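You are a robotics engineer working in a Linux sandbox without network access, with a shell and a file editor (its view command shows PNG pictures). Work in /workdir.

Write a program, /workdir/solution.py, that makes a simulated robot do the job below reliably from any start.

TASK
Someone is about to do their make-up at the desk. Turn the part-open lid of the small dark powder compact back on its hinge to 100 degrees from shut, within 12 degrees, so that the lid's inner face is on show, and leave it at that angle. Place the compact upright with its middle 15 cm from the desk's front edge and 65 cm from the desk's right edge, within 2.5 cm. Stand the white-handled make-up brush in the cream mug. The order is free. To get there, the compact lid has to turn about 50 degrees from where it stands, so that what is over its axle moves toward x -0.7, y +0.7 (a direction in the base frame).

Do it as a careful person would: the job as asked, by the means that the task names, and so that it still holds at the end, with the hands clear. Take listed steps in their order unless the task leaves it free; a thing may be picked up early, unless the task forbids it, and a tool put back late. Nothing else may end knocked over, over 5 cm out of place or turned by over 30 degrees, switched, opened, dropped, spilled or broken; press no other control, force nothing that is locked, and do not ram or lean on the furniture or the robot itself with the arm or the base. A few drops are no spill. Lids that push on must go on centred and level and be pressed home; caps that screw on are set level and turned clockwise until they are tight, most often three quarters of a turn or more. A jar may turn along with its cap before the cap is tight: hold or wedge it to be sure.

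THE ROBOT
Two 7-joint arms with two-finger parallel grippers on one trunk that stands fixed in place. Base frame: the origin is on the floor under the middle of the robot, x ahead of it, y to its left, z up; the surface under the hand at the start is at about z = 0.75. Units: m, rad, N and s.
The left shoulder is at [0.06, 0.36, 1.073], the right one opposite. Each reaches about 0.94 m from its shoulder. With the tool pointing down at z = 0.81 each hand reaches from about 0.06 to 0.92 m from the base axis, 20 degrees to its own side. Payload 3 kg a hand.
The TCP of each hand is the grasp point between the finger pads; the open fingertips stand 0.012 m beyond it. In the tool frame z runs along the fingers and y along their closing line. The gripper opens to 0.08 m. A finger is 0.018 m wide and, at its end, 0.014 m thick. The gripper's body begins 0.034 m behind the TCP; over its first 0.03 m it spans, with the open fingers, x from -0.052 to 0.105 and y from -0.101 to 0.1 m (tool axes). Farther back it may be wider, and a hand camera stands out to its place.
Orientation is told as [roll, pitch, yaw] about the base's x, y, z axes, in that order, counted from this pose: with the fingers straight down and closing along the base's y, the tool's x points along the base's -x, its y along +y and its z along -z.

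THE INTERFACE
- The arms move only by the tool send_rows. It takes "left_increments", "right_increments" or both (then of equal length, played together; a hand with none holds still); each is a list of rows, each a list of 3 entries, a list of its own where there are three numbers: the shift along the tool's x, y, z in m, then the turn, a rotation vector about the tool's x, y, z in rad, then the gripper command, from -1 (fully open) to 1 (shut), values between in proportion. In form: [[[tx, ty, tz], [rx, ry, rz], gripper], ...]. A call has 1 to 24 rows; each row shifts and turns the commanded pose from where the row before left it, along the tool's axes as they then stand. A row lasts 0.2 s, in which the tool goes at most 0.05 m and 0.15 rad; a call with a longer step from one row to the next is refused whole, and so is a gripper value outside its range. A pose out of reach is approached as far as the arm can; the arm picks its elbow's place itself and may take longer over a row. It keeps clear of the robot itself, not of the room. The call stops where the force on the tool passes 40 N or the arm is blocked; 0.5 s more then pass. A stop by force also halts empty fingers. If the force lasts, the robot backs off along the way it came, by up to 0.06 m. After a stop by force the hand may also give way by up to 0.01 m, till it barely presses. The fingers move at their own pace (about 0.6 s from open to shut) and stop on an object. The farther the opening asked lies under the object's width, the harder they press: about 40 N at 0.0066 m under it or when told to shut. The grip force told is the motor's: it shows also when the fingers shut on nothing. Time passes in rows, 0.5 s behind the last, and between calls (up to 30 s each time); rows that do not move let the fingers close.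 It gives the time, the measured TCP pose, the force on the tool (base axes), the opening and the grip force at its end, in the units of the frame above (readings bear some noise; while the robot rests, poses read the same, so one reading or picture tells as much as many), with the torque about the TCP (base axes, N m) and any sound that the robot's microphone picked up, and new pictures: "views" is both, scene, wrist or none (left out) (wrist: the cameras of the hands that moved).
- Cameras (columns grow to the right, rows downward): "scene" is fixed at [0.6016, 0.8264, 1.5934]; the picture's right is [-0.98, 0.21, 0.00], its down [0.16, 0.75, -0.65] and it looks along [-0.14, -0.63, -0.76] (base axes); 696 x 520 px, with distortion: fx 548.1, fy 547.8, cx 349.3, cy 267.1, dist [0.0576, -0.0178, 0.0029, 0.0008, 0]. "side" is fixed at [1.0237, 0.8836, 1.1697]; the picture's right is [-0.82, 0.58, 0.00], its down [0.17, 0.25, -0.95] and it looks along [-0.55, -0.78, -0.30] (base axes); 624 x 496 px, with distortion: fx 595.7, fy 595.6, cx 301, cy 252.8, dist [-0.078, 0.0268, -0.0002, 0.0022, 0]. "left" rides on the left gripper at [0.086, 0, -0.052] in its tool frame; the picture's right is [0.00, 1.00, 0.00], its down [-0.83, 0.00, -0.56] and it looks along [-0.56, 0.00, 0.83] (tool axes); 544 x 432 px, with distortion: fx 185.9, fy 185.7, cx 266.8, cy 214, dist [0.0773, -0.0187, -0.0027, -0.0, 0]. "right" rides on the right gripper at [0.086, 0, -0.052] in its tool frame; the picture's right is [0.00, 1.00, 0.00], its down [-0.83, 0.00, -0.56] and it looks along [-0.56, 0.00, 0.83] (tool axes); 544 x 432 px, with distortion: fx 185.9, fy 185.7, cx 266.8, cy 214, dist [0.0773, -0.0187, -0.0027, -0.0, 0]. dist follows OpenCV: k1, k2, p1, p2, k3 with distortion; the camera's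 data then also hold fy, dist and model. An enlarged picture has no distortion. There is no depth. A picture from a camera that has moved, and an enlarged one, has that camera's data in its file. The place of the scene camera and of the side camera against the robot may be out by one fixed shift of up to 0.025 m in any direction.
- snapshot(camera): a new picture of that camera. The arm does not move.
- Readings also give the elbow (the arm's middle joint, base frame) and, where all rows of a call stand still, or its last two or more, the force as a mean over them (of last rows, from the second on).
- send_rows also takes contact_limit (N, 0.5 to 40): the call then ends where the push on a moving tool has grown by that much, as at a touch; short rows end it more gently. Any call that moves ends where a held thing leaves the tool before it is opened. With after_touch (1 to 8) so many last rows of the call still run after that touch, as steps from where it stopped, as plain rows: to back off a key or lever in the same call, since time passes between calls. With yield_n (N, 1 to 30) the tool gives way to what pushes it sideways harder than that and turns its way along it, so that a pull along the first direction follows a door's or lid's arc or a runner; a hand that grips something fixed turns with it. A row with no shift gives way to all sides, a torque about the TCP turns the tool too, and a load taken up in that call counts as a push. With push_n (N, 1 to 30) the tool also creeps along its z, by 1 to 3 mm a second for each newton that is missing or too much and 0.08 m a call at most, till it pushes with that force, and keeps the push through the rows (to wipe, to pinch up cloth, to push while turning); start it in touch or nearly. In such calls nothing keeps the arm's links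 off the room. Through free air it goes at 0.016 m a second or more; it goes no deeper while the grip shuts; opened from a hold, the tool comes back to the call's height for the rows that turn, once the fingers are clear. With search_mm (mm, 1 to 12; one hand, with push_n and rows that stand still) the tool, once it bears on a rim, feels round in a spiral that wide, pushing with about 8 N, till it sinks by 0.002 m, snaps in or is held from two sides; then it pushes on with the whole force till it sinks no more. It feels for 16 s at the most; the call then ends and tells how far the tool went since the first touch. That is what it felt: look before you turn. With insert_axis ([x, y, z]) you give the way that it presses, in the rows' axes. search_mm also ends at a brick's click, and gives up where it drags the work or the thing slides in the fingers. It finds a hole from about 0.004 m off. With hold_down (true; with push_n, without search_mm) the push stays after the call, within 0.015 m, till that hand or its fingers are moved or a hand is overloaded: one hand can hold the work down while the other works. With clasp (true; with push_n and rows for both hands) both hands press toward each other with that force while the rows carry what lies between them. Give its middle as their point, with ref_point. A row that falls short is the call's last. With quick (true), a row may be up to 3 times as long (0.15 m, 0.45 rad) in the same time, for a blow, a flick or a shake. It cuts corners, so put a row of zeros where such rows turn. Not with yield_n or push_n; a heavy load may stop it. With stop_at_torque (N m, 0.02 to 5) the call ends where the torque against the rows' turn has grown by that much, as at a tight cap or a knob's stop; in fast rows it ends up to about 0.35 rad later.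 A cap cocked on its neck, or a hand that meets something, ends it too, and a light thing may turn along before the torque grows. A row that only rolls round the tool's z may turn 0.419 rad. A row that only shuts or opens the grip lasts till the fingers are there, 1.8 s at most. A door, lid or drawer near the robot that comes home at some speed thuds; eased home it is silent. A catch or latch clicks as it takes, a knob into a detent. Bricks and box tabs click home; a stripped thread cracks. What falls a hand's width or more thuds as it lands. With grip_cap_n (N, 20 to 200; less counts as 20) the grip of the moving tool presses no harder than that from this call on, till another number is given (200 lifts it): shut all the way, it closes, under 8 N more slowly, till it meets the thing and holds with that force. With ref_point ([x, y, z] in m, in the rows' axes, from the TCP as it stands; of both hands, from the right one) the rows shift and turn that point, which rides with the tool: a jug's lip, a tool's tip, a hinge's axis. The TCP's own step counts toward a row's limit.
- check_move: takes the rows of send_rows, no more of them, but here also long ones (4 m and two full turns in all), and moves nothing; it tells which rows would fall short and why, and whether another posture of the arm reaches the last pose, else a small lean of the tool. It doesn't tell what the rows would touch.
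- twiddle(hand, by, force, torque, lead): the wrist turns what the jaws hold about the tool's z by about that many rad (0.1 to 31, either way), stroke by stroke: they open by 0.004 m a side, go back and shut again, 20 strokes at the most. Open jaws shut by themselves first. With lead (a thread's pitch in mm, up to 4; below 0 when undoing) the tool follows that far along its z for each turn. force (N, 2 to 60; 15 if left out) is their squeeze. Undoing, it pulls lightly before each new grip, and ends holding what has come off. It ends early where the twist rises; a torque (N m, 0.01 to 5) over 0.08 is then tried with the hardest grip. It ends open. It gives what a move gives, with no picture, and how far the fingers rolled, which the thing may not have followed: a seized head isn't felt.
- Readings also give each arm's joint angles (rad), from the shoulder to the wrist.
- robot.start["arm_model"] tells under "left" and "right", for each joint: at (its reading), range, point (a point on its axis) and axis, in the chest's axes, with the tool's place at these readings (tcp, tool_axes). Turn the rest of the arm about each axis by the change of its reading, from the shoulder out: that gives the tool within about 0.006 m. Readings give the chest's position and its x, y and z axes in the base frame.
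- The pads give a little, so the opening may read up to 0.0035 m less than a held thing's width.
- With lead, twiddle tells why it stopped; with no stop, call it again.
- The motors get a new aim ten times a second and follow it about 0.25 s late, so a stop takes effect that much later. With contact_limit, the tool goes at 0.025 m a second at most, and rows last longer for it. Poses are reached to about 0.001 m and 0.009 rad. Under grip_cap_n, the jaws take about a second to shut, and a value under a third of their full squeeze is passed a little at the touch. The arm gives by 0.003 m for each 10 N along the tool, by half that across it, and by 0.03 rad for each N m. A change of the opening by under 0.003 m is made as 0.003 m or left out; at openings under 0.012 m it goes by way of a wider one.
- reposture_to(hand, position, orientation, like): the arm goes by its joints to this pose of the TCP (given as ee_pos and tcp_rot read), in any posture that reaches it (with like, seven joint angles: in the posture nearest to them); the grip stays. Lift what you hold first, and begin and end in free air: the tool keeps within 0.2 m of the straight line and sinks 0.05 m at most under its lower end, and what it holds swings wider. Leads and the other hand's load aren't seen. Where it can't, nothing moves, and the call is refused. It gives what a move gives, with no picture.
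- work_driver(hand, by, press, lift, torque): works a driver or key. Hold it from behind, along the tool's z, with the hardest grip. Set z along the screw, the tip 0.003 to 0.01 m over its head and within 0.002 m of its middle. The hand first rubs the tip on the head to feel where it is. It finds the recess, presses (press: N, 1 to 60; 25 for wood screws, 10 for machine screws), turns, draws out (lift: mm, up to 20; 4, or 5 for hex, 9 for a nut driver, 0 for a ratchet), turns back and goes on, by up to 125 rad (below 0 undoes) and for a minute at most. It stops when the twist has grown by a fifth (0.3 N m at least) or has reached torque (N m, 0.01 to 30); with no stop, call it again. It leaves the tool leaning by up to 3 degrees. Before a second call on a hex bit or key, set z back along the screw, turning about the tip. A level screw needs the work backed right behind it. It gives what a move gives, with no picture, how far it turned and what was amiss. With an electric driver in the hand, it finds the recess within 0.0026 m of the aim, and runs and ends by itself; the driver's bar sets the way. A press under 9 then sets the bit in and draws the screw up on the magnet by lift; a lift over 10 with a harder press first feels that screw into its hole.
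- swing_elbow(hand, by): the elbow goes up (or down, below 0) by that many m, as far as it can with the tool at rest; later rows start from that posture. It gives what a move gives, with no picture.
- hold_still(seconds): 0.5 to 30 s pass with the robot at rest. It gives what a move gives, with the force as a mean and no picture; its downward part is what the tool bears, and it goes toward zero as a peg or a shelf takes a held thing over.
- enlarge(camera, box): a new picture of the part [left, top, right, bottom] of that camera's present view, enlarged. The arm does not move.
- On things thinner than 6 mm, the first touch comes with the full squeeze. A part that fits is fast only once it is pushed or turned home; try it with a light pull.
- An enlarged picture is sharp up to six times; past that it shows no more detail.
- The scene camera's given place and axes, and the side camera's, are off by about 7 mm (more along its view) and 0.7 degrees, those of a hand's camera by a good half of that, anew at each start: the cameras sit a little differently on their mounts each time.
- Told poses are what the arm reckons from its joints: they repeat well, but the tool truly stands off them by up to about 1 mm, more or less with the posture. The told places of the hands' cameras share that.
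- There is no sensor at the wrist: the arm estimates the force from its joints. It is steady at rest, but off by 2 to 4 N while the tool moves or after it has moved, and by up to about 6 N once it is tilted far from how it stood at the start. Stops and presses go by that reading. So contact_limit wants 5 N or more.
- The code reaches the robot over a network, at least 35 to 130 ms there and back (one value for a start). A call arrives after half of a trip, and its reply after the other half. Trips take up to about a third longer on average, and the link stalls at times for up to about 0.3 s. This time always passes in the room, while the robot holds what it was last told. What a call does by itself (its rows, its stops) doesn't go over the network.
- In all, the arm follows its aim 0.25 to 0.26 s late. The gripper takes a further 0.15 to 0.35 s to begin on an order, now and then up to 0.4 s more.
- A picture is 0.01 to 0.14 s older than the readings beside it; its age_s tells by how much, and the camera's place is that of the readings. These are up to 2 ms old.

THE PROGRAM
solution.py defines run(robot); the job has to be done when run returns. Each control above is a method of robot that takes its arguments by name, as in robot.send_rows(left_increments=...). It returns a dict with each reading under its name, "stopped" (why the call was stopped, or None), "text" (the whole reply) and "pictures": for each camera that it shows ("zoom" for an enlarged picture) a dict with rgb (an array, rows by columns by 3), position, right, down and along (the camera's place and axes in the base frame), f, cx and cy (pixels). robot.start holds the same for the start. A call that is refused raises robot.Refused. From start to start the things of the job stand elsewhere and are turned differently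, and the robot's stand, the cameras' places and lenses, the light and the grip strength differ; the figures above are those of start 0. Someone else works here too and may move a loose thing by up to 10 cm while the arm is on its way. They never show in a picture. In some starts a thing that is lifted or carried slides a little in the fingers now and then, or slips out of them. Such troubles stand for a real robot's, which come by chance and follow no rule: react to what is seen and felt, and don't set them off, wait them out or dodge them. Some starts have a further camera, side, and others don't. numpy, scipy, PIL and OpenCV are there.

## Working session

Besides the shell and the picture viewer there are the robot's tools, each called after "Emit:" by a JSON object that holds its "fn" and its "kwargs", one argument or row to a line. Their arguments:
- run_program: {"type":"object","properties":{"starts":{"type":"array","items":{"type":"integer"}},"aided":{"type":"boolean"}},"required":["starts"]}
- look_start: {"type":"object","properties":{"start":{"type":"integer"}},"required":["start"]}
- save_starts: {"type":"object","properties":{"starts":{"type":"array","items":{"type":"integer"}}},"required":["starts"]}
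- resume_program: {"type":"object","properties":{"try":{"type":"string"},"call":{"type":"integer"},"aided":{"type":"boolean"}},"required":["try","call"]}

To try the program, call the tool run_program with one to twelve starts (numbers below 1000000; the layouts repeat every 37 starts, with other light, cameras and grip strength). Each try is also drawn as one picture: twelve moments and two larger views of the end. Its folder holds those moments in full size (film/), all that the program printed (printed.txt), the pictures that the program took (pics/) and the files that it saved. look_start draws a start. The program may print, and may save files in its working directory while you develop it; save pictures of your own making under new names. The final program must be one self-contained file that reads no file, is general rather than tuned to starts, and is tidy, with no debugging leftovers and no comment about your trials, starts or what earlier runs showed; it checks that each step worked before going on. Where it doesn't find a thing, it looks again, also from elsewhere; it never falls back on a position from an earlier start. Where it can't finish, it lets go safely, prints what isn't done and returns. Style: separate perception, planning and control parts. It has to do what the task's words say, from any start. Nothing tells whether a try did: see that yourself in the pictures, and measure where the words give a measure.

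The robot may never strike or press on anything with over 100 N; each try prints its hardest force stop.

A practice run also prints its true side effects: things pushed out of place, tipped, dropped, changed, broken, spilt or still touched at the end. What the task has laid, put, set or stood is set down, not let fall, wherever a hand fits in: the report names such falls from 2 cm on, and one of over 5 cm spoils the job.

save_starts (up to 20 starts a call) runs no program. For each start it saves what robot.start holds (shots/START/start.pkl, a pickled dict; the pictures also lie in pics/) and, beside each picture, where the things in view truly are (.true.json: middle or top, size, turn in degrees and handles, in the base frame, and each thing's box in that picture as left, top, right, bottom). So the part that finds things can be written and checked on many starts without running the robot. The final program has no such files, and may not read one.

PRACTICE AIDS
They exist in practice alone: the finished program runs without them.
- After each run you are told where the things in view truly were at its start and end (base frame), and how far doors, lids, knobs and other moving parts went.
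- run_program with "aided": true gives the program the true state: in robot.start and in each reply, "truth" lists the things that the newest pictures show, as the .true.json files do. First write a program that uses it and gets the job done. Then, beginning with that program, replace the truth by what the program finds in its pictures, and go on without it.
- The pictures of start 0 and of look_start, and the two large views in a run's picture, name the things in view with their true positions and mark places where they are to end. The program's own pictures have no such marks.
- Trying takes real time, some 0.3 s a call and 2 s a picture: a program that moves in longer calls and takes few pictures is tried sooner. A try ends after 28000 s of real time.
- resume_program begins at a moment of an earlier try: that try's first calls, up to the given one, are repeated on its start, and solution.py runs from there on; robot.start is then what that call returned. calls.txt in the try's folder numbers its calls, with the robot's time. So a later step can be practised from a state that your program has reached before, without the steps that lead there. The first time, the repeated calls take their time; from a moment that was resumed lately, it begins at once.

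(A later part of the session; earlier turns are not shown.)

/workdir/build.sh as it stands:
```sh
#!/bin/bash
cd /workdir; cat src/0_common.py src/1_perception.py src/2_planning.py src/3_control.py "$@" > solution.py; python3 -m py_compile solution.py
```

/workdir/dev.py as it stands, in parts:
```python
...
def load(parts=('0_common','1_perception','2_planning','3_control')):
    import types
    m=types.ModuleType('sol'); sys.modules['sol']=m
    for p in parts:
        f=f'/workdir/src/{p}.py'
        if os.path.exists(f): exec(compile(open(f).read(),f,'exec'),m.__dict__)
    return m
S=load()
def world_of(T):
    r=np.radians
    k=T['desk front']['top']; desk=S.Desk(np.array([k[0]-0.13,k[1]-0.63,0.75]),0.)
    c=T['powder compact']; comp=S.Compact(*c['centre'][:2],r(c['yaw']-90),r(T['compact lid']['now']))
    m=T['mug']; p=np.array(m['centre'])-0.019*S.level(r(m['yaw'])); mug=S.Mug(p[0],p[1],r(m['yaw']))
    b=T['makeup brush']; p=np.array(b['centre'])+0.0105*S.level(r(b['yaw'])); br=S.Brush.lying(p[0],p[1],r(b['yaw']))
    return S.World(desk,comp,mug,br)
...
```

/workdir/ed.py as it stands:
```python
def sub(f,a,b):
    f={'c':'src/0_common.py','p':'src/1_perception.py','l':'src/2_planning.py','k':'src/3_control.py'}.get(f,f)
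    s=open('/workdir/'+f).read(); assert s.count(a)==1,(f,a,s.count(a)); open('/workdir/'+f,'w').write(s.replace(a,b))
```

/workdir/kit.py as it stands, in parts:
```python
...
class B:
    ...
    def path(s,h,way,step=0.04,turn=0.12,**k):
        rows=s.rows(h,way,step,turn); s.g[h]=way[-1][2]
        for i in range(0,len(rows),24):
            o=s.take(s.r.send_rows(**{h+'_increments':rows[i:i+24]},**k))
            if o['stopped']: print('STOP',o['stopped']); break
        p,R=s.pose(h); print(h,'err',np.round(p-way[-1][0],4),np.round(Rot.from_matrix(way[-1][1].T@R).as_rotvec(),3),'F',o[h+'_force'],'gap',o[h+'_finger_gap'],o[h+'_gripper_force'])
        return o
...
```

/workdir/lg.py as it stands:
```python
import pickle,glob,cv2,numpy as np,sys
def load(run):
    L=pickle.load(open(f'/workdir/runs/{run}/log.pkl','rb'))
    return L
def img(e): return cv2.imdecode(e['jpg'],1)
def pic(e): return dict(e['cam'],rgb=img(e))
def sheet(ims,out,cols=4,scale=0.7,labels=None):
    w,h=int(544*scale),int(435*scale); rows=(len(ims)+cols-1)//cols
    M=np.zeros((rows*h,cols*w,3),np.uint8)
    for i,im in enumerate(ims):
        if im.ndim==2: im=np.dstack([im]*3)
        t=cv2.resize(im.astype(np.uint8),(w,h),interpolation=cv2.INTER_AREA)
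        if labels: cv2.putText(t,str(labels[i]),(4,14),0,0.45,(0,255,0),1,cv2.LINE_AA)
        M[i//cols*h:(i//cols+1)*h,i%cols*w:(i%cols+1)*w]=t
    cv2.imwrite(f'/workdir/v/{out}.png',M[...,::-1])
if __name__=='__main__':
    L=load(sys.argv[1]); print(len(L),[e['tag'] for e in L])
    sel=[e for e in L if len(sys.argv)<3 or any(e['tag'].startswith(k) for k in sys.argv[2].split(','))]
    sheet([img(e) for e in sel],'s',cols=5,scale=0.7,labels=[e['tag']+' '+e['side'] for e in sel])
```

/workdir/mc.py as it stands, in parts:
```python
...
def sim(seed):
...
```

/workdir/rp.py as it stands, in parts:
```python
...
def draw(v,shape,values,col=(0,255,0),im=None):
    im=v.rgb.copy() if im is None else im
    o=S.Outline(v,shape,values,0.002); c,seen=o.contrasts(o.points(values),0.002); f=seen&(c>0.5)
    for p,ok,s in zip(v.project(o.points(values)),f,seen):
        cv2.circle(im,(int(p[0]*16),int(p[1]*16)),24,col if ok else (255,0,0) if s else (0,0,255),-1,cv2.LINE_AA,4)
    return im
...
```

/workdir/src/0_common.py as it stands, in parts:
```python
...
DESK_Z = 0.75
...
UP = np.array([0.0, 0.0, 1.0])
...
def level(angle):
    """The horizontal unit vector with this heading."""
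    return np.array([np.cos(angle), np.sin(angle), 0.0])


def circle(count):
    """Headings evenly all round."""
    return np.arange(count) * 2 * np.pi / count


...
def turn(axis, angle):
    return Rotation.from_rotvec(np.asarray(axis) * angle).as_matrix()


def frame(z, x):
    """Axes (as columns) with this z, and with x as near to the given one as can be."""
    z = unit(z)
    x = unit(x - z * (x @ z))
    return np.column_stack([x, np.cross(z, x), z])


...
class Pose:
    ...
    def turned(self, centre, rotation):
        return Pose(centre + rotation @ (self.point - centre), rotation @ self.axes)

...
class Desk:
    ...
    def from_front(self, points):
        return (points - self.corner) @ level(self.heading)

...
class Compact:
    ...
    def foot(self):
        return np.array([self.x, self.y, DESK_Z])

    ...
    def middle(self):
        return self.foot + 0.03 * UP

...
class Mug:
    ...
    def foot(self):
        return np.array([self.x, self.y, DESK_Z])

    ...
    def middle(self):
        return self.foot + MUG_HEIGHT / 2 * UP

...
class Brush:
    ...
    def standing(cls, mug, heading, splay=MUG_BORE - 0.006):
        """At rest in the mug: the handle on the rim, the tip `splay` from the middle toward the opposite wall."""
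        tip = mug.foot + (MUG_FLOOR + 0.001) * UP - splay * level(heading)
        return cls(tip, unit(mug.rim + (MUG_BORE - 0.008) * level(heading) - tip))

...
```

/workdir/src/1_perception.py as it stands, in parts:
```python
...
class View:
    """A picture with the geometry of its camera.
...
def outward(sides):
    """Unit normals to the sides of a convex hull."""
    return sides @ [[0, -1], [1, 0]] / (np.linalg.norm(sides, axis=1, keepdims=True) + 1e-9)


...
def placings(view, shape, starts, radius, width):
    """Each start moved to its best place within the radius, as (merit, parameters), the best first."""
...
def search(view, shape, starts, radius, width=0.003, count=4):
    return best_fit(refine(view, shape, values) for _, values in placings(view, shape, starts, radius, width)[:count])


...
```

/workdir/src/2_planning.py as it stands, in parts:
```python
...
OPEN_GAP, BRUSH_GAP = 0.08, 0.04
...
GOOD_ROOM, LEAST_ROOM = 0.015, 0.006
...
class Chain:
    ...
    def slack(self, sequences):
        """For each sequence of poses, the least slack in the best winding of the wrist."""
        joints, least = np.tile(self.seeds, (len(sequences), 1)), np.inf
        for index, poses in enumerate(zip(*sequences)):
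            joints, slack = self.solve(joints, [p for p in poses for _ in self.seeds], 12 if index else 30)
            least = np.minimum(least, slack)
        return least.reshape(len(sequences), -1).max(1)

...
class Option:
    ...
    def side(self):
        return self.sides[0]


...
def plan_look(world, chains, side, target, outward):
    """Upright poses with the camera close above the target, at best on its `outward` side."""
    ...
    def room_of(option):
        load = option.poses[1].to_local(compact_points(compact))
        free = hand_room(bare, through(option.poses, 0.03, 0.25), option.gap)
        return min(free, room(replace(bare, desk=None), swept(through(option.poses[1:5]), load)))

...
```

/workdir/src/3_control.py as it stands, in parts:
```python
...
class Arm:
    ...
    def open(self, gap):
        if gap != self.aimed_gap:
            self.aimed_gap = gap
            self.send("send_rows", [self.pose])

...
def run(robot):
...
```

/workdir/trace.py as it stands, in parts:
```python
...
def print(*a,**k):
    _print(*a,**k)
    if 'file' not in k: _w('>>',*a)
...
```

```bash
cd /workdir && cat > /tmp/a.py <<'E'
import sys; sys.path.insert(0,'/workdir')
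from mc import *
oc=S.choose
def choose(chains,options,room_of,count=4):
    rooms=np.array([room_of(o) for o in options]) if options else np.zeros(0)
    ok=[o for o,r in zip(options,rooms) if r>=S.LEAST_ROOM]
    sl={s:round(float(c.slack([o.poses for o in ok]).max()),2) for s,c in chains.items()} if ok else None
    print('   options',len(options),'with room',len(ok),'best room',rooms.max(initial=-1).round(3),'slack',sl)
    return oc(chains,options,room_of,count)
for seed in (33,66,89,164,183,252,257):
    S.choose=oc; done,who,log,w=sim(seed); print(seed,log,w.compact.foot.round(2),round(np.degrees(w.compact.heading)),w.brush.middle.round(2),round(np.degrees(w.brush.heading)))
    S.choose=choose
    for pl in ([S.plan_brush_shift] if not w.brush.stands else [])+([S.plan_lid] if w.compact.lid<1 else [S.plan_carry])+[S.plan_draw]:
        print('  ',pl.__name__); p=pl(w,ch)
        if p: print('   look'); S.plan_look(w,ch,p[0].side,(w.brush if pl==S.plan_brush_shift else w.compact).middle,p[0].poses[1].axes[:,0])
E
OMP_NUM_THREADS=1 python3 /tmp/a.py
```

```text
33 ['stand', 'lid'] [0.78 0.03 0.75] -1 [0.65 0.3  0.84] 23
   plan_carry
   options 72 with room 72 best room 0.025 slack {'left': -1.0, 'right': -1.0}
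   plan_draw
   options 108 with room 108 best room 0.08 slack {'left': 0.86, 'right': 0.73}
   look
   options 20 with room 20 best room 0.13 slack {'left': 0.41, 'right': -0.08}
66 ['lid'] [ 0.76 -0.24  0.75] -22 [0.8  0.   0.76] 171
   plan_brush_shift
   options 24 with room 12 best room 0.041 slack {'left': 0.33, 'right': 0.21}
   look
   options 20 with room 20 best room 0.123 slack {'left': -0.05, 'right': -0.11}
   plan_carry
   options 72 with room 0 best room 0.003 slack None
   plan_draw
   options 108 with room 0 best room 0.001 slack None
89 ['lid', 'draw'] [ 0.69 -0.05  0.75] 58 [0.84 0.09 0.76] -142
   plan_brush_shift
   options 24 with room 0 best room 0.002 slack None
   plan_carry
   options 90 with room 90 best room 0.045 slack {'left': 0.54, 'right': 0.55}
   look
   options 20 with room 20 best room 0.13 slack {'left': 0.69, 'right': 0.96}
   plan_draw
   options 108 with room 108 best room 0.091 slack {'left': 0.87, 'right': 1.05}
   look
   options 20 with room 20 best room 0.13 slack {'left': 0.69, 'right': 0.96}
164 ['lid', 'carry'] [ 0.64 -0.1   0.75] -169 [0.82 0.01 0.76] -118
   plan_brush_shift
   options 24 with room 0 best room -0.023 slack None
   plan_carry
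   options 108 with room 106 best room 0.045 slack {'left': 0.8, 'right': 0.82}
   look
   options 20 with room 20 best room 0.13 slack {'left': 0.76, 'right': 1.18}
   plan_draw
   options 108 with room 108 best room 0.081 slack {'left': 0.75, 'right': 0.98}
   look
   options 20 with room 20 best room 0.13 slack {'left': 0.76, 'right': 1.18}
183 ['stand', 'lid'] [ 0.84 -0.05  0.75] -5 [0.6  0.42 0.84] 45
   plan_carry
   options 0 with room 0 best room -1.0 slack None
   plan_draw
   options 108 with room 108 best room 0.058 slack {'left': 0.36, 'right': 0.65}
   look
   options 20 with room 20 best room 0.089 slack {'left': -1.0, 'right': -1.0}
252 ['shift', 'stand'] [ 0.79 -0.03  0.75] 114 [0.8  0.29 0.84] 0
   plan_lid
   options 14 with room 11 best room 0.019 slack {'left': -1.0, 'right': -0.17}
   plan_draw
   options 72 with room 72 best room 0.025 slack {'left': 0.5, 'right': 0.03}
   look
   options 20 with room 20 best room 0.132 slack {'left': -0.15, 'right': 0.35}
257 ['stand'] [ 0.84 -0.1   0.75] 55 [0.8  0.46 0.84] 0
   plan_lid
   options 14 with room 9 best room 0.012 slack {'left': -1.0, 'right': -1.0}
   plan_draw
   options 54 with room 54 best room 0.012 slack {'left': -1.0, 'right': 0.48}
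   look
   options 20 with room 20 best room 0.088 slack {'left': -1.0, 'right': 0.02}
```

```bash
cd /workdir && python3 - <<'E'
from ed import sub
sub('l','''    """Upright poses with the camera close above the target, at best on its `outward` side."""
    options = []
    for swing, height in product(np.radians([0, 30, -30, 60, -60, 90, -90, 135, -135, 180]), (0.17, 0.22)):
        away = level(np.arctan2(outward[1], outward[0]) + swing)
        point = np.array([target[0], target[1], DESK_Z + height]) - 0.02 * away
        options.append(Option(abs(swing) + 10 * height, (side,), [Pose(point, frame(-UP, away))], OPEN_GAP))
''','''    """Poses with the camera close above the target, at best upright and on its `outward` side."""
    options, foot = [], np.array([target[0], target[1], DESK_Z])
    swings = np.radians([0, 30, -30, 60, -60, 90, -90, 135, -135, 180])
    for swing, height, lean in product(swings, (0.17, 0.22), np.radians([0, 15, 30])):
        away = level(np.arctan2(outward[1], outward[0]) + swing)
        pose = Pose(foot + height * UP - 0.02 * away, frame(-UP, away)).turned(foot, turn([0, -1, 0], lean))
        options.append(Option(abs(swing) + 10 * height + 3 * lean, (side,), [pose], OPEN_GAP))
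''')
sub('l','''# Away from the front the desk is crowded: (distance from the front edge, height kept free).
CROWDED = ((0.33, 0.025), (0.47, 0.22))
''','''# Away from the front the desk is crowded, first with flat things and then with tall ones:
# (distance from the front edge, height kept free, room that is left there if need be).
CROWDED = ((0.33, 0.025, LEAST_ROOM), (0.47, 0.22, -np.inf))
''')
sub('l','''        gaps += [np.maximum(start - world.desk.from_front(points), height - top) for start, top in CROWDED]
''','''        depth = world.desk.from_front(points)
        gaps += [np.maximum(start - depth, height - top).clip(min=least) for start, top, least in CROWDED]
''')
E
export OMP_NUM_THREADS=1 OPENBLAS_NUM_THREADS=1; (timeout 570 python3 mc.py 0 400 > /tmp/m1.txt 2>&1 &) ; time timeout 570 python3 mc.py 400 800 > /tmp/m2.txt 2>&1; cat /tmp/m1.txt /tmp/m2.txt
```

```text
431 mug ['lid', 'carry'] front 0.54 compact (0.15, 0.65) -114 mug (0.22, 0.94) -104 brush (0.21, 0.83) -169
345 (np.True_, 'stand lid carry')
34 (np.True_, 'shift stand lid carry')
11 (np.True_, 'stand draw lid')
7 (np.True_, 'stand lid draw')
2 (np.True_, 'shift stand draw lid')
1 (np.False_, 'lid carry')
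real	7m18.882s
user	7m7.893s
sys	0m7.430s
```

```bash
sleep 20; cat /tmp/m1.txt
```

```text
393 compact ['stand'] front 0.54 compact (0.28, 0.68) -90 mug (0.1, 0.91) 151 brush (0.13, 0.91) 0
337 (np.True_, 'stand lid carry')
26 (np.True_, 'shift stand lid carry')
18 (np.True_, 'stand lid draw')
8 (np.True_, 'stand draw lid')
5 (np.True_, 'stand draw lid carry')
2 (np.True_, 'shift stand draw lid')
2 (np.True_, 'stand lid')
1 (np.True_, 'shift stand lid draw')
1 (np.False_, 'stand')
```

```bash
cd /workdir && ./build.sh trace.py && cat > nt.sh <<'E'
#!/bin/bash
# disturbances and messages of a run
for d in /workdir/runs/$1_*; do echo "== $(basename $d)"; grep ">>\|Traceback\|Error" $d/notes.txt | grep -v ": done\|job is done" | cut -c1-140; done
E
chmod +x nt.sh
```

```text
(no output)
```

Emit:
{"fn": "run_program", "kwargs": {
  "starts": [37,38,39,40,41,42,43,44,45,46,47,48],
  "aided": true
}}

```text
start 37: the program ran to its end; ended at 159 s after 110 calls; force stops 0; side effects: none; picture: runs/017_start37/film.png
truly, at the start (base frame, m): compact lid middle [0.598, -0.146, 0.791], turned to 49.9 degrees (shut 0.0, open 115.0); powder compact middle [0.607, -0.156, 0.757], turned 43.0 degrees; desk front top [0.57, -0.02, 0.75], turned -90.0 degrees; makeup brush middle [0.494, 0.159, 0.766], turned -41.0 degrees; mug middle [0.597, 0.467, 0.797], turned 115.0 degrees; bedside cabinet middle [1.098, -0.818, 0.25], turned -90.0 degrees
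truly, at the end (base frame, m): compact lid middle [0.56, 0.031, 0.794], turned to 101.2 degrees (shut 0.0, open 115.0); powder compact middle [0.588, 0.002, 0.757], turned 44.0 degrees; desk front top [0.57, -0.02, 0.75], turned -90.0 degrees; makeup brush middle [0.618, 0.455, 0.833], turned 40.0 degrees; mug middle [0.597, 0.467, 0.797], turned 115.0 degrees; bedside cabinet middle [1.098, -0.818, 0.25], turned -90.0 degrees; pocket tissue pack middle [0.818, 0.402, 0.761], turned 10.0 degrees; right desk drawer middle [0.64, -0.303, 0.649], slid to 0.0 (shut 0.0, open 0.35); tissue middle [0.858, 0.229, 0.754], its own corners [[0.81, 0.329, 0.75], [0.779, 0.143, 0.754], [0.838, 0.212, 0.761], [0.947, 0.304, 0.751]], 85% lying open; left desk drawer middle [0.64, 0.346, 0.649], slid to 0.0 (shut 0.0, open 0.35)
truly, parts that move: compact lid turns from 0 (shut) to 115 (open) degrees: 49.9 at the start, 49.9 to 101.4 on the way, 101.2 at the end; hand soap pump slides from 0 (shut) to 13 (open) mm: -0 at the start, -0 to -0 on the way, -0 at the end; right desk drawer slides from 0 (shut) to 350 (open) mm: 0 at the start, 0 to 0 on the way, 0 at the end; left desk drawer slides from 0 (shut) to 350 (open) mm: 0 at the start, 0 to 0 on the way, 0 at the end
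stand_brush: done
turn_lid: done
carry_compact: done
The job is done.

start 38: the program ran to its end; ended at 153 s after 107 calls; force stops 0; side effects: none; picture: runs/017_start38/film.png
truly, at the start (base frame, m): compact lid middle [0.73, -0.128, 0.791], turned to 49.9 degrees (shut 0.0, open 115.0); powder compact middle [0.721, -0.117, 0.757], turned -141.0 degrees; desk front top [0.62, -0.07, 0.75], turned -90.0 degrees; makeup brush middle [0.552, 0.183, 0.766], turned 123.0 degrees; mug middle [0.589, 0.337, 0.797], turned 174.0 degrees; bedside cabinet middle [1.148, -0.868, 0.25], turned -90.0 degrees
truly, at the end (base frame, m): compact lid middle [0.664, -0.084, 0.795], turned to 98.6 degrees (shut 0.0, open 115.0); powder compact middle [0.639, -0.054, 0.757], turned -140.0 degrees; desk front top [0.62, -0.07, 0.75], turned -90.0 degrees; makeup brush middle [0.62, 0.337, 0.833], turned 24.0 degrees; mug middle [0.589, 0.337, 0.797], turned 174.0 degrees; bedside cabinet middle [1.148, -0.868, 0.25], turned -90.0 degrees; pocket tissue pack middle [0.868, 0.352, 0.761], turned 10.0 degrees; left desk drawer middle [0.69, 0.296, 0.649], slid to 0.0 (shut 0.0, open 0.35); right desk drawer middle [0.69, -0.353, 0.649], slid to 0.0 (shut 0.0, open 0.35); tissue middle [0.908, 0.179, 0.754], its own corners [[0.86, 0.279, 0.75], [0.829, 0.093, 0.754], [0.888, 0.162, 0.761], [0.997, 0.254, 0.751]], 85% lying open
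truly, parts that move: compact lid turns from 0 (shut) to 115 (open) degrees: 49.9 at the start, 49.7 to 98.6 on the way, 98.6 at the end; right desk drawer slides from 0 (shut) to 350 (open) mm: 0 at the start, 0 to 0 on the way, 0 at the end; left desk drawer slides from 0 (shut) to 350 (open) mm: 0 at the start, 0 to 0 on the way, 0 at the end; sprayer button slides from 0 (shut) to 4 (open) mm: -0 at the start, -0 to -0 on the way, -0 at the end
stand_brush: done
turn_lid: done
carry_compact: done
The job is done.

start 39: the program ran to its end; ended at 180 s after 128 calls; force stops 0; side effects: none; picture: runs/017_start39/film.png
truly, at the start (base frame, m): compact lid middle [0.629, -0.129, 0.791], turned to 49.9 degrees (shut 0.0, open 115.0); powder compact middle [0.615, -0.131, 0.757], turned -82.0 degrees; desk front top [0.57, -0.07, 0.75], turned -90.0 degrees; makeup brush middle [0.489, 0.117, 0.766], turned 57.0 degrees; mug middle [0.667, 0.241, 0.797], turned -93.0 degrees; bedside cabinet middle [1.098, -0.868, 0.25], turned -90.0 degrees; pocket tissue pack middle [0.818, 0.352, 0.761], turned 10.0 degrees
truly, at the end (base frame, m): compact lid middle [0.629, -0.046, 0.795], turned to 98.5 degrees (shut 0.0, open 115.0); powder compact middle [0.59, -0.051, 0.757], turned -83.0 degrees; desk front top [0.57, -0.07, 0.75], turned -90.0 degrees; makeup brush middle [0.68, 0.262, 0.834], turned 20.0 degrees; mug middle [0.667, 0.241, 0.797], turned -93.0 degrees; bedside cabinet middle [1.098, -0.868, 0.25], turned -90.0 degrees; pocket tissue pack middle [0.818, 0.352, 0.761], turned 10.0 degrees; right desk drawer middle [0.64, -0.353, 0.649], slid to 0.0 (shut 0.0, open 0.35); left desk drawer middle [0.64, 0.296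, 0.649], slid to 0.0 (shut 0.0, open 0.35); tissue middle [0.858, 0.179, 0.754], its own corners [[0.81, 0.279, 0.75], [0.779, 0.093, 0.754], [0.838, 0.162, 0.761], [0.947, 0.254, 0.751]], 85% lying open
truly, parts that move: compact lid turns from 0 (shut) to 115 (open) degrees: 49.9 at the start, 49.8 to 98.5 on the way, 98.5 at the end; right desk drawer slides from 0 (shut) to 350 (open) mm: 0 at the start, 0 to 0 on the way, 0 at the end; hand soap pump slides from 0 (shut) to 13 (open) mm: -0 at the start, -0 to -0 on the way, -0 at the end; left desk drawer slides from 0 (shut) to 350 (open) mm: 0 at the start, 0 to 0 on the way, 0 at the end; sprayer button slides from 0 (shut) to 4 (open) mm: -0 at the start, -0 to -0 on the way, -0 at the end
stand_brush: done
turn_lid: done
carry_compact: the compact did not get to its place
carry_compact: done
The job is done.

start 40: the program ran to its end; ended at 154 s after 106 calls; force stops 0; side effects: none; picture: runs/017_start40/film.png
truly, at the start (base frame, m): compact lid middle [0.723, -0.258, 0.791], turned to 49.9 degrees (shut 0.0, open 115.0); powder compact middle [0.717, -0.245, 0.757], turned -156.0 degrees; desk front top [0.62, -0.02, 0.75], turned -90.0 degrees; makeup brush middle [0.661, 0.26, 0.766], turned 51.0 degrees; mug middle [0.609, 0.442, 0.797], turned 73.0 degrees; bedside cabinet middle [1.148, -0.818, 0.25], turned -90.0 degrees; tissue middle [0.908, 0.23, 0.754], its own corners [[0.86, 0.329, 0.75], [0.829, 0.143, 0.754], [0.888, 0.212, 0.761], [0.997, 0.304, 0.751]], 85% lying open; pocket tissue pack middle [0.868, 0.402, 0.761], turned 10.0 degrees; left desk drawer middle [0.69, 0.346, 0.649], slid to 0.0 (shut 0.0, open 0.35); crumpled tissue middle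 [0.922, 0.019, 0.757], its own corners [[0.855, 0.032, 0.76], [0.908, -0.045, 0.758], [0.988, -0.001, 0.756], [0.953, 0.086, 0.755]], 74% lying open
truly, at the end (base frame, m): compact lid middle [0.657, -0.038, 0.794], turned to 103.0 degrees (shut 0.0, open 115.0); powder compact middle [0.64, 0.0, 0.757], turned -155.0 degrees; desk front top [0.62, -0.02, 0.75], turned -90.0 degrees; makeup brush middle [0.612, 0.436, 0.834], turned 40.0 degrees; mug middle [0.609, 0.442, 0.797], turned 73.0 degrees; bedside cabinet middle [1.148, -0.818, 0.25], turned -90.0 degrees; pocket tissue pack middle [0.868, 0.402, 0.761], turned 10.0 degrees; right desk drawer middle [0.69, -0.303, 0.649], slid to 0.0 (shut 0.0, open 0.35); tissue middle [0.908, 0.23, 0.754], its own corners [[0.86, 0.329, 0.75], [0.829, 0.143, 0.754], [0.888, 0.212, 0.761], [0.997, 0.304, 0.751]], 85% lying open; left desk drawer middle [0.69, 0.346, 0.649], slid to 0.0 (shut 0.0, open 0.35)
truly, parts that move: compact lid turns from 0 (shut) to 115 (open) degrees: 49.9 at the start, 49.7 to 103.2 on the way, 103 at the end; left desk drawer slides from 0 (shut) to 350 (open) mm: 0 at the start, 0 to 0 on the way, 0 at the end; right desk drawer slides from 0 (shut) to 350 (open) mm: 0 at the start, 0 to 0 on the way, 0 at the end; sprayer button slides from 0 (shut) to 4 (open) mm: -0 at the start, -0 to -0 on the way, -0 at the end; hand soap pump slides from 0 (shut) to 13 (open) mm: -0 at the start, -0 to -0 on the way, -0 at the end
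stand_brush: done
turn_lid: done
carry_compact: done
The job is done.

start 41: the program ran to its end; ended at 153 s after 104 calls; force stops 0; side effects: none; picture: runs/017_start41/film.png
truly, at the start (base frame, m): compact lid middle [0.665, -0.242, 0.791], turned to 49.9 degrees (shut 0.0, open 115.0); powder compact middle [0.67, -0.229, 0.757], turned 161.0 degrees; desk front top [0.62, -0.12, 0.75], turned -90.0 degrees; makeup brush middle [0.649, 0.016, 0.766], turned -10.0 degrees; mug middle [0.607, 0.338, 0.797], turned 143.0 degrees; bedside cabinet middle [1.148, -0.918, 0.25], turned -90.0 degrees
truly, at the end (base frame, m): compact lid middle [0.627, -0.136, 0.795], turned to 98.3 degrees (shut 0.0, open 115.0); powder compact middle [0.64, -0.099, 0.757], turned 161.0 degrees; desk front top [0.62, -0.12, 0.75], turned -90.0 degrees; makeup brush middle [0.632, 0.332, 0.834], turned 20.0 degrees; mug middle [0.607, 0.338, 0.797], turned 143.0 degrees; bedside cabinet middle [1.148, -0.918, 0.25], turned -90.0 degrees; pocket tissue pack middle [0.868, 0.302, 0.761], turned 10.0 degrees; left desk drawer middle [0.69, 0.246, 0.649], slid to 0.0 (shut 0.0, open 0.35); right desk drawer middle [0.69, -0.403, 0.649], slid to 0.0 (shut 0.0, open 0.35); sponge middle [0.58, 0.59, 0.766]; tissue middle [0.908, 0.13, 0.754], its own corners [[0.86, 0.229, 0.75], [0.829, 0.043, 0.754], [0.888, 0.112, 0.761], [0.997, 0.204, 0.751]], 85% lying open; travel pot lid middle [0.83, 0.55, 0.783], turned -90.0 degrees
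truly, parts that move: compact lid turns from 0 (shut) to 115 (open) degrees: 49.9 at the start, 49.9 to 98.3 on the way, 98.3 at the end; left desk drawer slides from 0 (shut) to 350 (open) mm: 0 at the start, 0 to 0 on the way, 0 at the end; right desk drawer slides from 0 (shut) to 350 (open) mm: 0 at the start, 0 to 0 on the way, 0 at the end
stand_brush: done
turn_lid: done
carry_compact: done
The job is done.

start 42: the program ran to its end; ended at 203 s after 131 calls; force stops 0; side effects: none; picture: runs/017_start42/film.png
truly, at the start (base frame, m): compact lid middle [0.776, -0.179, 0.791], turned to 49.9 degrees (shut 0.0, open 115.0); powder compact middle [0.789, -0.173, 0.757], turned 116.0 degrees; desk front top [0.67, -0.02, 0.75], turned -90.0 degrees; makeup brush middle [0.661, 0.286, 0.766], turned 80.0 degrees; mug middle [0.582, 0.132, 0.797], turned 178.0 degrees; bedside cabinet middle [1.198, -0.818, 0.25], turned -90.0 degrees
truly, at the end (base frame, m): compact lid middle [0.646, 0.009, 0.794], turned to 99.9 degrees (shut 0.0, open 115.0); powder compact middle [0.686, 0.005, 0.757], turned 85.0 degrees; desk front top [0.67, -0.02, 0.75], turned -90.0 degrees; makeup brush middle [0.6, 0.143, 0.834], turned 85.0 degrees; mug middle [0.582, 0.132, 0.797], turned 178.0 degrees; bedside cabinet middle [1.198, -0.818, 0.25], turned -90.0 degrees; pocket tissue pack middle [0.918, 0.402, 0.761], turned 10.0 degrees; right desk drawer middle [0.74, -0.303, 0.649], slid to 0.0 (shut 0.0, open 0.35); tissue middle [0.958, 0.229, 0.754], its own corners [[0.91, 0.329, 0.75], [0.879, 0.143, 0.754], [0.938, 0.212, 0.761], [1.047, 0.304, 0.751]], 85% lying open; left desk drawer middle [0.74, 0.346, 0.649], slid to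 0.0 (shut 0.0, open 0.35)
truly, parts that move: compact lid turns from 0 (shut) to 115 (open) degrees: 49.9 at the start, 49.6 to 99.9 on the way, 99.9 at the end; right desk drawer slides from 0 (shut) to 350 (open) mm: 0 at the start, 0 to 0 on the way, 0 at the end; left desk drawer slides from 0 (shut) to 350 (open) mm: 0 at the start, 0 to 0 on the way, 0 at the end; hand soap pump slides from 0 (shut) to 13 (open) mm: -0 at the start, -0 to -0 on the way, -0 at the end; sprayer button slides from 0 (shut) to 4 (open) mm: -0 at the start, -0 to -0 on the way, -0 at the end
stand_brush: done
turn_lid: the compact is not where it was
turn_lid: done
carry_compact: done
The job is done.

start 43: the program ran to its end; ended at 156 s after 108 calls; force stops 0; side effects: none; picture: runs/017_start43/film.png
truly, at the start (base frame, m): compact lid middle [0.758, 0.007, 0.791], turned to 49.9 degrees (shut 0.0, open 115.0); powder compact middle [0.75, -0.004, 0.757], turned -35.0 degrees; desk front top [0.67, -0.07, 0.75], turned -90.0 degrees; makeup brush middle [0.593, 0.15, 0.766], turned 121.0 degrees; mug middle [0.743, 0.258, 0.797], turned 90.0 degrees; bedside cabinet middle [1.198, -0.868, 0.25], turned -90.0 degrees
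truly, at the end (base frame, m): compact lid middle [0.714, -0.017, 0.794], turned to 103.9 degrees (shut 0.0, open 115.0); powder compact middle [0.689, -0.052, 0.757], turned -36.0 degrees; desk front top [0.67, -0.07, 0.75], turned -90.0 degrees; makeup brush middle [0.755, 0.238, 0.834], turned -1.0 degrees; mug middle [0.743, 0.258, 0.797], turned 90.0 degrees; bedside cabinet middle [1.198, -0.868, 0.25], turned -90.0 degrees; pocket tissue pack middle [0.918, 0.352, 0.761], turned 10.0 degrees; left desk drawer middle [0.74, 0.296, 0.649], slid to 0.0 (shut 0.0, open 0.35); right desk drawer middle [0.74, -0.353, 0.649], slid to 0.0 (shut 0.0, open 0.35); tissue middle [0.958, 0.179, 0.754], its own corners [[0.91, 0.279, 0.75], [0.879, 0.093, 0.754], [0.938, 0.162, 0.761], [1.047, 0.254, 0.751]], 85% lying open
truly, parts that move: compact lid turns from 0 (shut) to 115 (open) degrees: 49.9 at the start, 49.9 to 103.9 on the way, 103.9 at the end; right desk drawer slides from 0 (shut) to 350 (open) mm: 0 at the start, 0 to 0 on the way, 0 at the end; left desk drawer slides from 0 (shut) to 350 (open) mm: 0 at the start, 0 to 0 on the way, 0 at the end; laptop lid turns from 0 (shut) to 135 (open) degrees: -0 at the start, -0 to -0 on the way, -0 at the end
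stand_brush: done
turn_lid: done
carry_compact: done
The job is done.

start 44: the program ran to its end; ended at 170 s after 112 calls; force stops 0; side effects: none; picture: runs/017_start44/film.png
truly, at the start (base frame, m): compact lid middle [0.715, -0.05, 0.791], turned to 49.9 degrees (shut 0.0, open 115.0); powder compact middle [0.727, -0.043, 0.757], turned 120.0 degrees; desk front top [0.62, -0.02, 0.75], turned -90.0 degrees; makeup brush middle [0.605, 0.236, 0.766], turned -101.0 degrees; mug middle [0.73, 0.357, 0.797], turned -26.0 degrees
truly, at the end (base frame, m): compact lid middle [0.601, -0.023, 0.794], turned to 100.3 degrees (shut 0.0, open 115.0); powder compact middle [0.636, -0.003, 0.757], turned 119.0 degrees; desk front top [0.62, -0.02, 0.75], turned -90.0 degrees; makeup brush middle [0.724, 0.372, 0.834], turned 25.0 degrees; mug middle [0.73, 0.357, 0.797], turned -26.0 degrees; bedside cabinet middle [1.148, -0.818, 0.25], turned -90.0 degrees; pocket tissue pack middle [0.868, 0.402, 0.761], turned 10.0 degrees; right desk drawer middle [0.69, -0.303, 0.649], slid to 0.0 (shut 0.0, open 0.35); left desk drawer middle [0.69, 0.346, 0.649], slid to 0.0 (shut 0.0, open 0.35); tissue middle [0.908, 0.229, 0.754], its own corners [[0.86, 0.329, 0.75], [0.829, 0.143, 0.754], [0.888, 0.212, 0.761], [0.997, 0.304, 0.751]], 85% lying open
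truly, parts that move: compact lid turns from 0 (shut) to 115 (open) degrees: 49.9 at the start, 49.8 to 100.4 on the way, 100.3 at the end; right desk drawer slides from 0 (shut) to 350 (open) mm: 0 at the start, 0 to 0 on the way, 0 at the end; left desk drawer slides from 0 (shut) to 350 (open) mm: 0 at the start, 0 to 0 on the way, 0 at the end; laptop lid turns from 0 (shut) to 135 (open) degrees: -0 at the start, -0 to -0 on the way, -0 at the end
stand_brush: done
turn_lid: done
carry_compact: there is no grasp on the compact
draw_compact: done
The job is done.

start 45: the program ran to its end; ended at 143 s after 107 calls; force stops 0; side effects: none; picture: runs/017_start45/film.png
truly, at the start (base frame, m): compact lid middle [0.696, -0.125, 0.791], turned to 49.9 degrees (shut 0.0, open 115.0); powder compact middle [0.683, -0.119, 0.757], turned -115.0 degrees; desk front top [0.62, -0.07, 0.75], turned -90.0 degrees; makeup brush middle [0.701, 0.133, 0.766], turned -48.0 degrees; mug middle [0.524, 0.218, 0.797], turned -95.0 degrees; bedside cabinet middle [1.148, -0.868, 0.25], turned -90.0 degrees
truly, at the end (base frame, m): compact lid middle [0.675, -0.065, 0.794], turned to 101.1 degrees (shut 0.0, open 115.0); powder compact middle [0.639, -0.048, 0.757], turned -115.0 degrees; desk front top [0.62, -0.07, 0.75], turned -90.0 degrees; makeup brush middle [0.535, 0.244, 0.834], turned 23.0 degrees; mug middle [0.524, 0.218, 0.797], turned -95.0 degrees; bedside cabinet middle [1.148, -0.868, 0.25], turned -90.0 degrees; pocket tissue pack middle [0.868, 0.352, 0.761], turned 10.0 degrees; left desk drawer middle [0.69, 0.296, 0.649], slid to 0.0 (shut 0.0, open 0.35); right desk drawer middle [0.69, -0.353, 0.649], slid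 to 0.0 (shut 0.0, open 0.35); tissue middle [0.908, 0.179, 0.754], its own corners [[0.86, 0.279, 0.75], [0.829, 0.093, 0.754], [0.888, 0.162, 0.761], [0.997, 0.254, 0.751]], 85% lying open
truly, parts that move: compact lid turns from 0 (shut) to 115 (open) degrees: 49.9 at the start, 49.8 to 101.1 on the way, 101.1 at the end; left desk drawer slides from 0 (shut) to 350 (open) mm: 0 at the start, 0 to 0 on the way, 0 at the end; right desk drawer slides from 0 (shut) to 350 (open) mm: 0 at the start, 0 to 0 on the way, 0 at the end; laptop lid turns from 0 (shut) to 135 (open) degrees: -0 at the start, -0 to -0 on the way, -0 at the end
stand_brush: done
turn_lid: done
carry_compact: done
The job is done.

start 46: the program ran to its end; ended at 201 s after 130 calls; force stops 0; side effects: none; picture: runs/017_start46/film.png
truly, at the start (base frame, m): compact lid middle [0.641, -0.095, 0.791], turned to 49.9 degrees (shut 0.0, open 115.0); powder compact middle [0.655, -0.095, 0.757], turned 89.0 degrees; desk front top [0.57, -0.07, 0.75], turned -90.0 degrees; makeup brush middle [0.5, 0.075, 0.766], turned -123.0 degrees; mug middle [0.509, 0.246, 0.797], turned -172.0 degrees; bedside cabinet middle [1.098, -0.868, 0.25], turned -90.0 degrees
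truly, at the end (base frame, m): compact lid middle [0.549, -0.059, 0.795], turned to 99.7 degrees (shut 0.0, open 115.0); powder compact middle [0.588, -0.05, 0.757], turned 103.0 degrees; desk front top [0.57, -0.07, 0.75], turned -90.0 degrees; makeup brush middle [0.539, 0.248, 0.834], turned 5.0 degrees; mug middle [0.509, 0.246, 0.797], turned -172.0 degrees; bedside cabinet middle [1.098, -0.868, 0.25], turned -90.0 degrees; pocket tissue pack middle [0.818, 0.352, 0.761], turned 10.0 degrees; right desk drawer middle [0.64, -0.353, 0.649], slid to 0.0 (shut 0.0, open 0.35); left desk drawer middle [0.64, 0.296, 0.649], slid to 0.0 (shut 0.0, open 0.35); tissue middle [0.858, 0.18, 0.754], its own corners [[0.81, 0.279, 0.75], [0.779, 0.093, 0.754], [0.838, 0.162, 0.761], [0.947, 0.254, 0.751]], 85% lying open
truly, parts that move: compact lid turns from 0 (shut) to 115 (open) degrees: 49.9 at the start, 49.6 to 99.7 on the way, 99.7 at the end; left desk drawer slides from 0 (shut) to 350 (open) mm: 0 at the start, 0 to 0 on the way, 0 at the end; right desk drawer slides from 0 (shut) to 350 (open) mm: 0 at the start, 0 to 0 on the way, 0 at the end; hand soap pump slides from 0 (shut) to 13 (open) mm: -0 at the start, -0 to -0 on the way, -0 at the end
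stand_brush: done
turn_lid: the compact is not where it was
turn_lid: done
carry_compact: done
The job is done.

start 47: the program ran to its end; ended at 149 s after 105 calls; force stops 0; side effects: none; picture: runs/017_start47/film.png
truly, at the start (base frame, m): compact lid middle [0.683, -0.219, 0.791], turned to 49.9 degrees (shut 0.0, open 115.0); powder compact middle [0.682, -0.233, 0.757], turned -6.0 degrees; desk front top [0.57, -0.12, 0.75], turned -90.0 degrees; makeup brush middle [0.468, 0.073, 0.766], turned 83.0 degrees; mug middle [0.651, 0.336, 0.797], turned 7.0 degrees; pocket tissue pack middle [0.818, 0.302, 0.761], turned 10.0 degrees
truly, at the end (base frame, m): compact lid middle [0.596, -0.059, 0.795], turned to 99.7 degrees (shut 0.0, open 115.0); powder compact middle [0.591, -0.099, 0.757], turned -7.0 degrees; desk front top [0.57, -0.12, 0.75], turned -90.0 degrees; makeup brush middle [0.644, 0.339, 0.834], turned 26.0 degrees; mug middle [0.651, 0.336, 0.797], turned 7.0 degrees; bedside cabinet middle [1.098, -0.918, 0.25], turned -90.0 degrees; pocket tissue pack middle [0.818, 0.302, 0.761], turned 10.0 degrees; left desk drawer middle [0.64, 0.246, 0.649], slid to 0.0 (shut 0.0, open 0.35); right desk drawer middle [0.64, -0.403, 0.649], slid to 0.0 (shut 0.0, open 0.35); sponge middle [0.53, 0.59, 0.766]; tissue middle [0.858, 0.129, 0.754], its own corners [[0.81, 0.229, 0.75], [0.779, 0.043, 0.754], [0.838, 0.112, 0.761], [0.947, 0.204, 0.751]], 85% lying open
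truly, parts that move: compact lid turns from 0 (shut) to 115 (open) degrees: 49.9 at the start, 49.6 to 99.7 on the way, 99.7 at the end; right desk drawer slides from 0 (shut) to 350 (open) mm: 0 at the start, 0 to 0 on the way, 0 at the end; left desk drawer slides from 0 (shut) to 350 (open) mm: 0 at the start, 0 to 0 on the way, 0 at the end; sprayer button slides from 0 (shut) to 4 (open) mm: -0 at the start, -0 to -0 on the way, -0 at the end
stand_brush: done
turn_lid: done
carry_compact: done
The job is done.

start 48: the program ran to its end; ended at 166 s after 109 calls; force stops 0; side effects: none; picture: runs/017_start48/film.png
truly, at the start (base frame, m): compact lid middle [0.656, -0.313, 0.791], turned to 49.9 degrees (shut 0.0, open 115.0); powder compact middle [0.668, -0.32, 0.757], turned 61.0 degrees; desk front top [0.62, -0.12, 0.75], turned -90.0 degrees; makeup brush middle [0.572, 0.021, 0.766], turned 23.0 degrees; mug middle [0.738, 0.322, 0.797], turned 28.0 degrees; bedside cabinet middle [1.148, -0.918, 0.25], turned -90.0 degrees; pocket tissue pack middle [0.868, 0.302, 0.761], turned 10.0 degrees
truly, at the end (base frame, m): compact lid middle [0.601, -0.084, 0.795], turned to 99.2 degrees (shut 0.0, open 115.0); powder compact middle [0.636, -0.103, 0.757], turned 61.0 degrees; desk front top [0.62, -0.12, 0.75], turned -90.0 degrees; makeup brush middle [0.733, 0.321, 0.834], turned 22.0 degrees; mug middle [0.738, 0.322, 0.797], turned 28.0 degrees; bedside cabinet middle [1.148, -0.918, 0.25], turned -90.0 degrees; pocket tissue pack middle [0.868, 0.302, 0.761], turned 10.0 degrees; left desk drawer middle [0.69, 0.246, 0.649], slid to 0.0 (shut 0.0, open 0.35); sponge middle [0.58, 0.59, 0.766]
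truly, parts that move: compact lid turns from 0 (shut) to 115 (open) degrees: 49.9 at the start, 49.9 to 99.2 on the way, 99.2 at the end; left desk drawer slides from 0 (shut) to 350 (open) mm: 0 at the start, 0 to 0 on the way, 0 at the end; right desk drawer slides from 0 (shut) to 350 (open) mm: 0 at the start, 0 to 0 on the way, 0 at the end; sprayer button slides from 0 (shut) to 4 (open) mm: -0 at the start, -0 to -0 on the way, -0 at the end
stand_brush: done
turn_lid: done
carry_compact: done
The job is done.
```

```bash
cd /workdir && cat > dv.py <<'E'
from rp import *
import collections
def thing(a):
    return getattr(S,a[0])(**a[1]) if isinstance(a,tuple) and len(a)==2 and isinstance(a[0],str) else a
def items(pats,fn=None):
    for pat in pats:
      for f in sorted(glob.glob(f'/workdir/runs/{pat}/views.pkl')):
        for e in pickle.load(open(f,'rb')):
            if fn is None or e['fn'] in fn: e['run']=f.split('/')[-2]; yield e
def view(e):
    v=S.View(dict(e['src'][0],rgb=cv2.imdecode(e['jpg'],1)),e['src'][1]); v.free=(cv2.imdecode(e['free'],0)/255).astype(np.float32); return v
def args(e): return [thing(a) for a in e['args']]
def tw(e):
    T=dict(e['truth']); T['desk front']={'top':[0,0,0]}; w=world_of(T); b=T['makeup brush']
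    if b['centre'][2]>0.8: w=S.replace(w,brush=S.Brush.standing(w.mug,np.radians(b['yaw'])))
    return w
E
cat > mg.py <<'E'
import re,glob,sys,numpy as np,collections
R=collections.defaultdict(list)
for pat in sys.argv[1:]:
  for f in sorted(glob.glob(f'/workdir/runs/{pat}/notes.txt')):
    T={}; run=f.split('/')[-2]; last=None
    for l in open(f):
        m=re.search(r'truth (.*?) (\(.*)',l)
        if m: T[m[1]]=eval(m[2]); continue
        m=re.search(r'\[(\d+) .*?\] (fit|track) (compact|mug|brush) (.*) match (\S+) view (\S+) (\S+)',l)
        if not m or not T: continue
        call,kind,n,rest,ma,vi,_=m.groups(); ma=float(ma); vi=float(vi)
        if kind=='track': last=call
        elif last==call: continue
        x=[float(k) for k in re.findall(r'-?\d+\.\d*',rest)]
        if n=='compact': t=T['powder compact']; ok=np.hypot(x[0]-t[0][0],x[1]-t[0][1])<0.008 and abs((x[2]-t[1]+180)%360-180)<10
        elif n=='mug': t=T['mug']; a=np.radians(t[1]); ok=np.hypot(x[0]-t[0][0]+.019*np.cos(a),x[1]-t[0][1]+.019*np.sin(a))<0.014
        else:
            t=T['makeup brush']; st='True' in rest; n='standing' if st else 'lying'
            ok=np.linalg.norm(np.array(x[:3])-t[0])<0.02 and abs((x[3]-t[1]+180)%360-180)<20
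        if vi>=0.5: R[n,kind,bool(ok)].append((ma,run[4:],call))
for k in sorted(R):
    v=sorted(R[k],reverse=not k[2]); print(k,len(v),'med',v[len(v)//2][0],v[:5])
E
python3 mg.py '016*' '017*'
```

```text
('compact', 'fit', False) 6 med 0.27 [(0.71, 'start29', '95'), (0.41, 'start29', '96'), (0.38, 'start9', '99'), (0.27, 'start9', '100'), (0.16, 'start46', '72')]
('compact', 'fit', True) 155 med 0.97 [(0.79, 'start4', '76'), (0.8, 'start37', '110'), (0.8, 'start41', '76'), (0.87, 'start3', '124'), (0.88, 'start29', '75')]
('compact', 'track', False) 5 med 0.11 [(0.22, 'start42', '60'), (0.2, 'start9', '88'), (0.11, 'start29', '85'), (0.08, 'start3', '87'), (0.04, 'start46', '60')]
('compact', 'track', True) 101 med 0.96 [(0.56, 'start4', '87'), (0.73, 'start38', '89'), (0.75, 'start14', '144'), (0.77, 'start29', '137'), (0.77, 'start41', '87')]
('lying', 'fit', False) 31 med 0.31 [(0.48, 'start33', '12'), (0.4, 'start35', '9'), (0.38, 'start9', '10'), (0.38, 'start7', '11'), (0.38, 'start7', '10')]
('lying', 'fit', True) 25 med 0.84 [(0.73, 'start45', '11'), (0.73, 'start9', '11'), (0.74, 'start41', '10'), (0.75, 'start46', '11'), (0.8, 'start43', '11')]
('lying', 'track', False) 1 med 0.77 [(0.77, 'start21', '52')]
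('lying', 'track', True) 49 med 0.77 [(0.53, 'start47', '22'), (0.57, 'start9', '22'), (0.58, 'start33', '25'), (0.58, 'start40', '22'), (0.59, 'start3', '22')]
('mug', 'fit', True) 101 med 0.87 [(0.71, 'start1', '131'), (0.78, 'start1', '103'), (0.78, 'start1', '47'), (0.78, 'start1', '75'), (0.78, 'start42', '44')]
('mug', 'track', True) 60 med 0.93 [(0.61, 'start45', '23'), (0.63, 'start33', '39'), (0.66, 'start42', '22'), (0.67, 'start45', '19'), (0.68, 'start42', '18')]
('standing', 'fit', False) 24 med 0.4 [(0.56, 'start35', '8'), (0.55, 'start3', '8'), (0.53, 'start43', '8'), (0.53, 'start14', '8'), (0.53, 'start14', '61')]
('standing', 'fit', True) 98 med 0.82 [(0.45, 'start42', '70'), (0.46, 'start42', '100'), (0.47, 'start42', '130'), (0.47, 'start42', '45'), (0.57, 'start35', '128')]
```

```bash
cd /workdir && cat > /tmp/a.py <<'E'
import sys; sys.path.insert(0,'/workdir')
from dv import *
from lg import sheet
want={('016_start35',8),('016_start3',8),('017_start43',8),('016_start14',8),('017_start42',70),('017_start42',45),('016_start35',128),('017_start42',100)}
ims=[];lab=[]
for e in items(['016*','017*'],['find_standing_brush']):
    if (e['run'],e['call']) in want:
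        v=view(e); mug=args(e)[0]
        starts=[(mug.x,mug.y,h,s) for h in S.circle(48) for s in (0.031,0.02,0.01,0.0)]
        P=S.placings(v,S.STANDING_SHAPE,starts,0.003,0.003)[0][1]
        ims.append(draw(v,S.STANDING_SHAPE,P)); lab.append(f"{e['run']} {e['call']} splay {P[3]:.3f}")
sheet(ims,'s',cols=4,scale=0.8,labels=lab)
E
python3 /tmp/a.py
```

```text
(no output)
```

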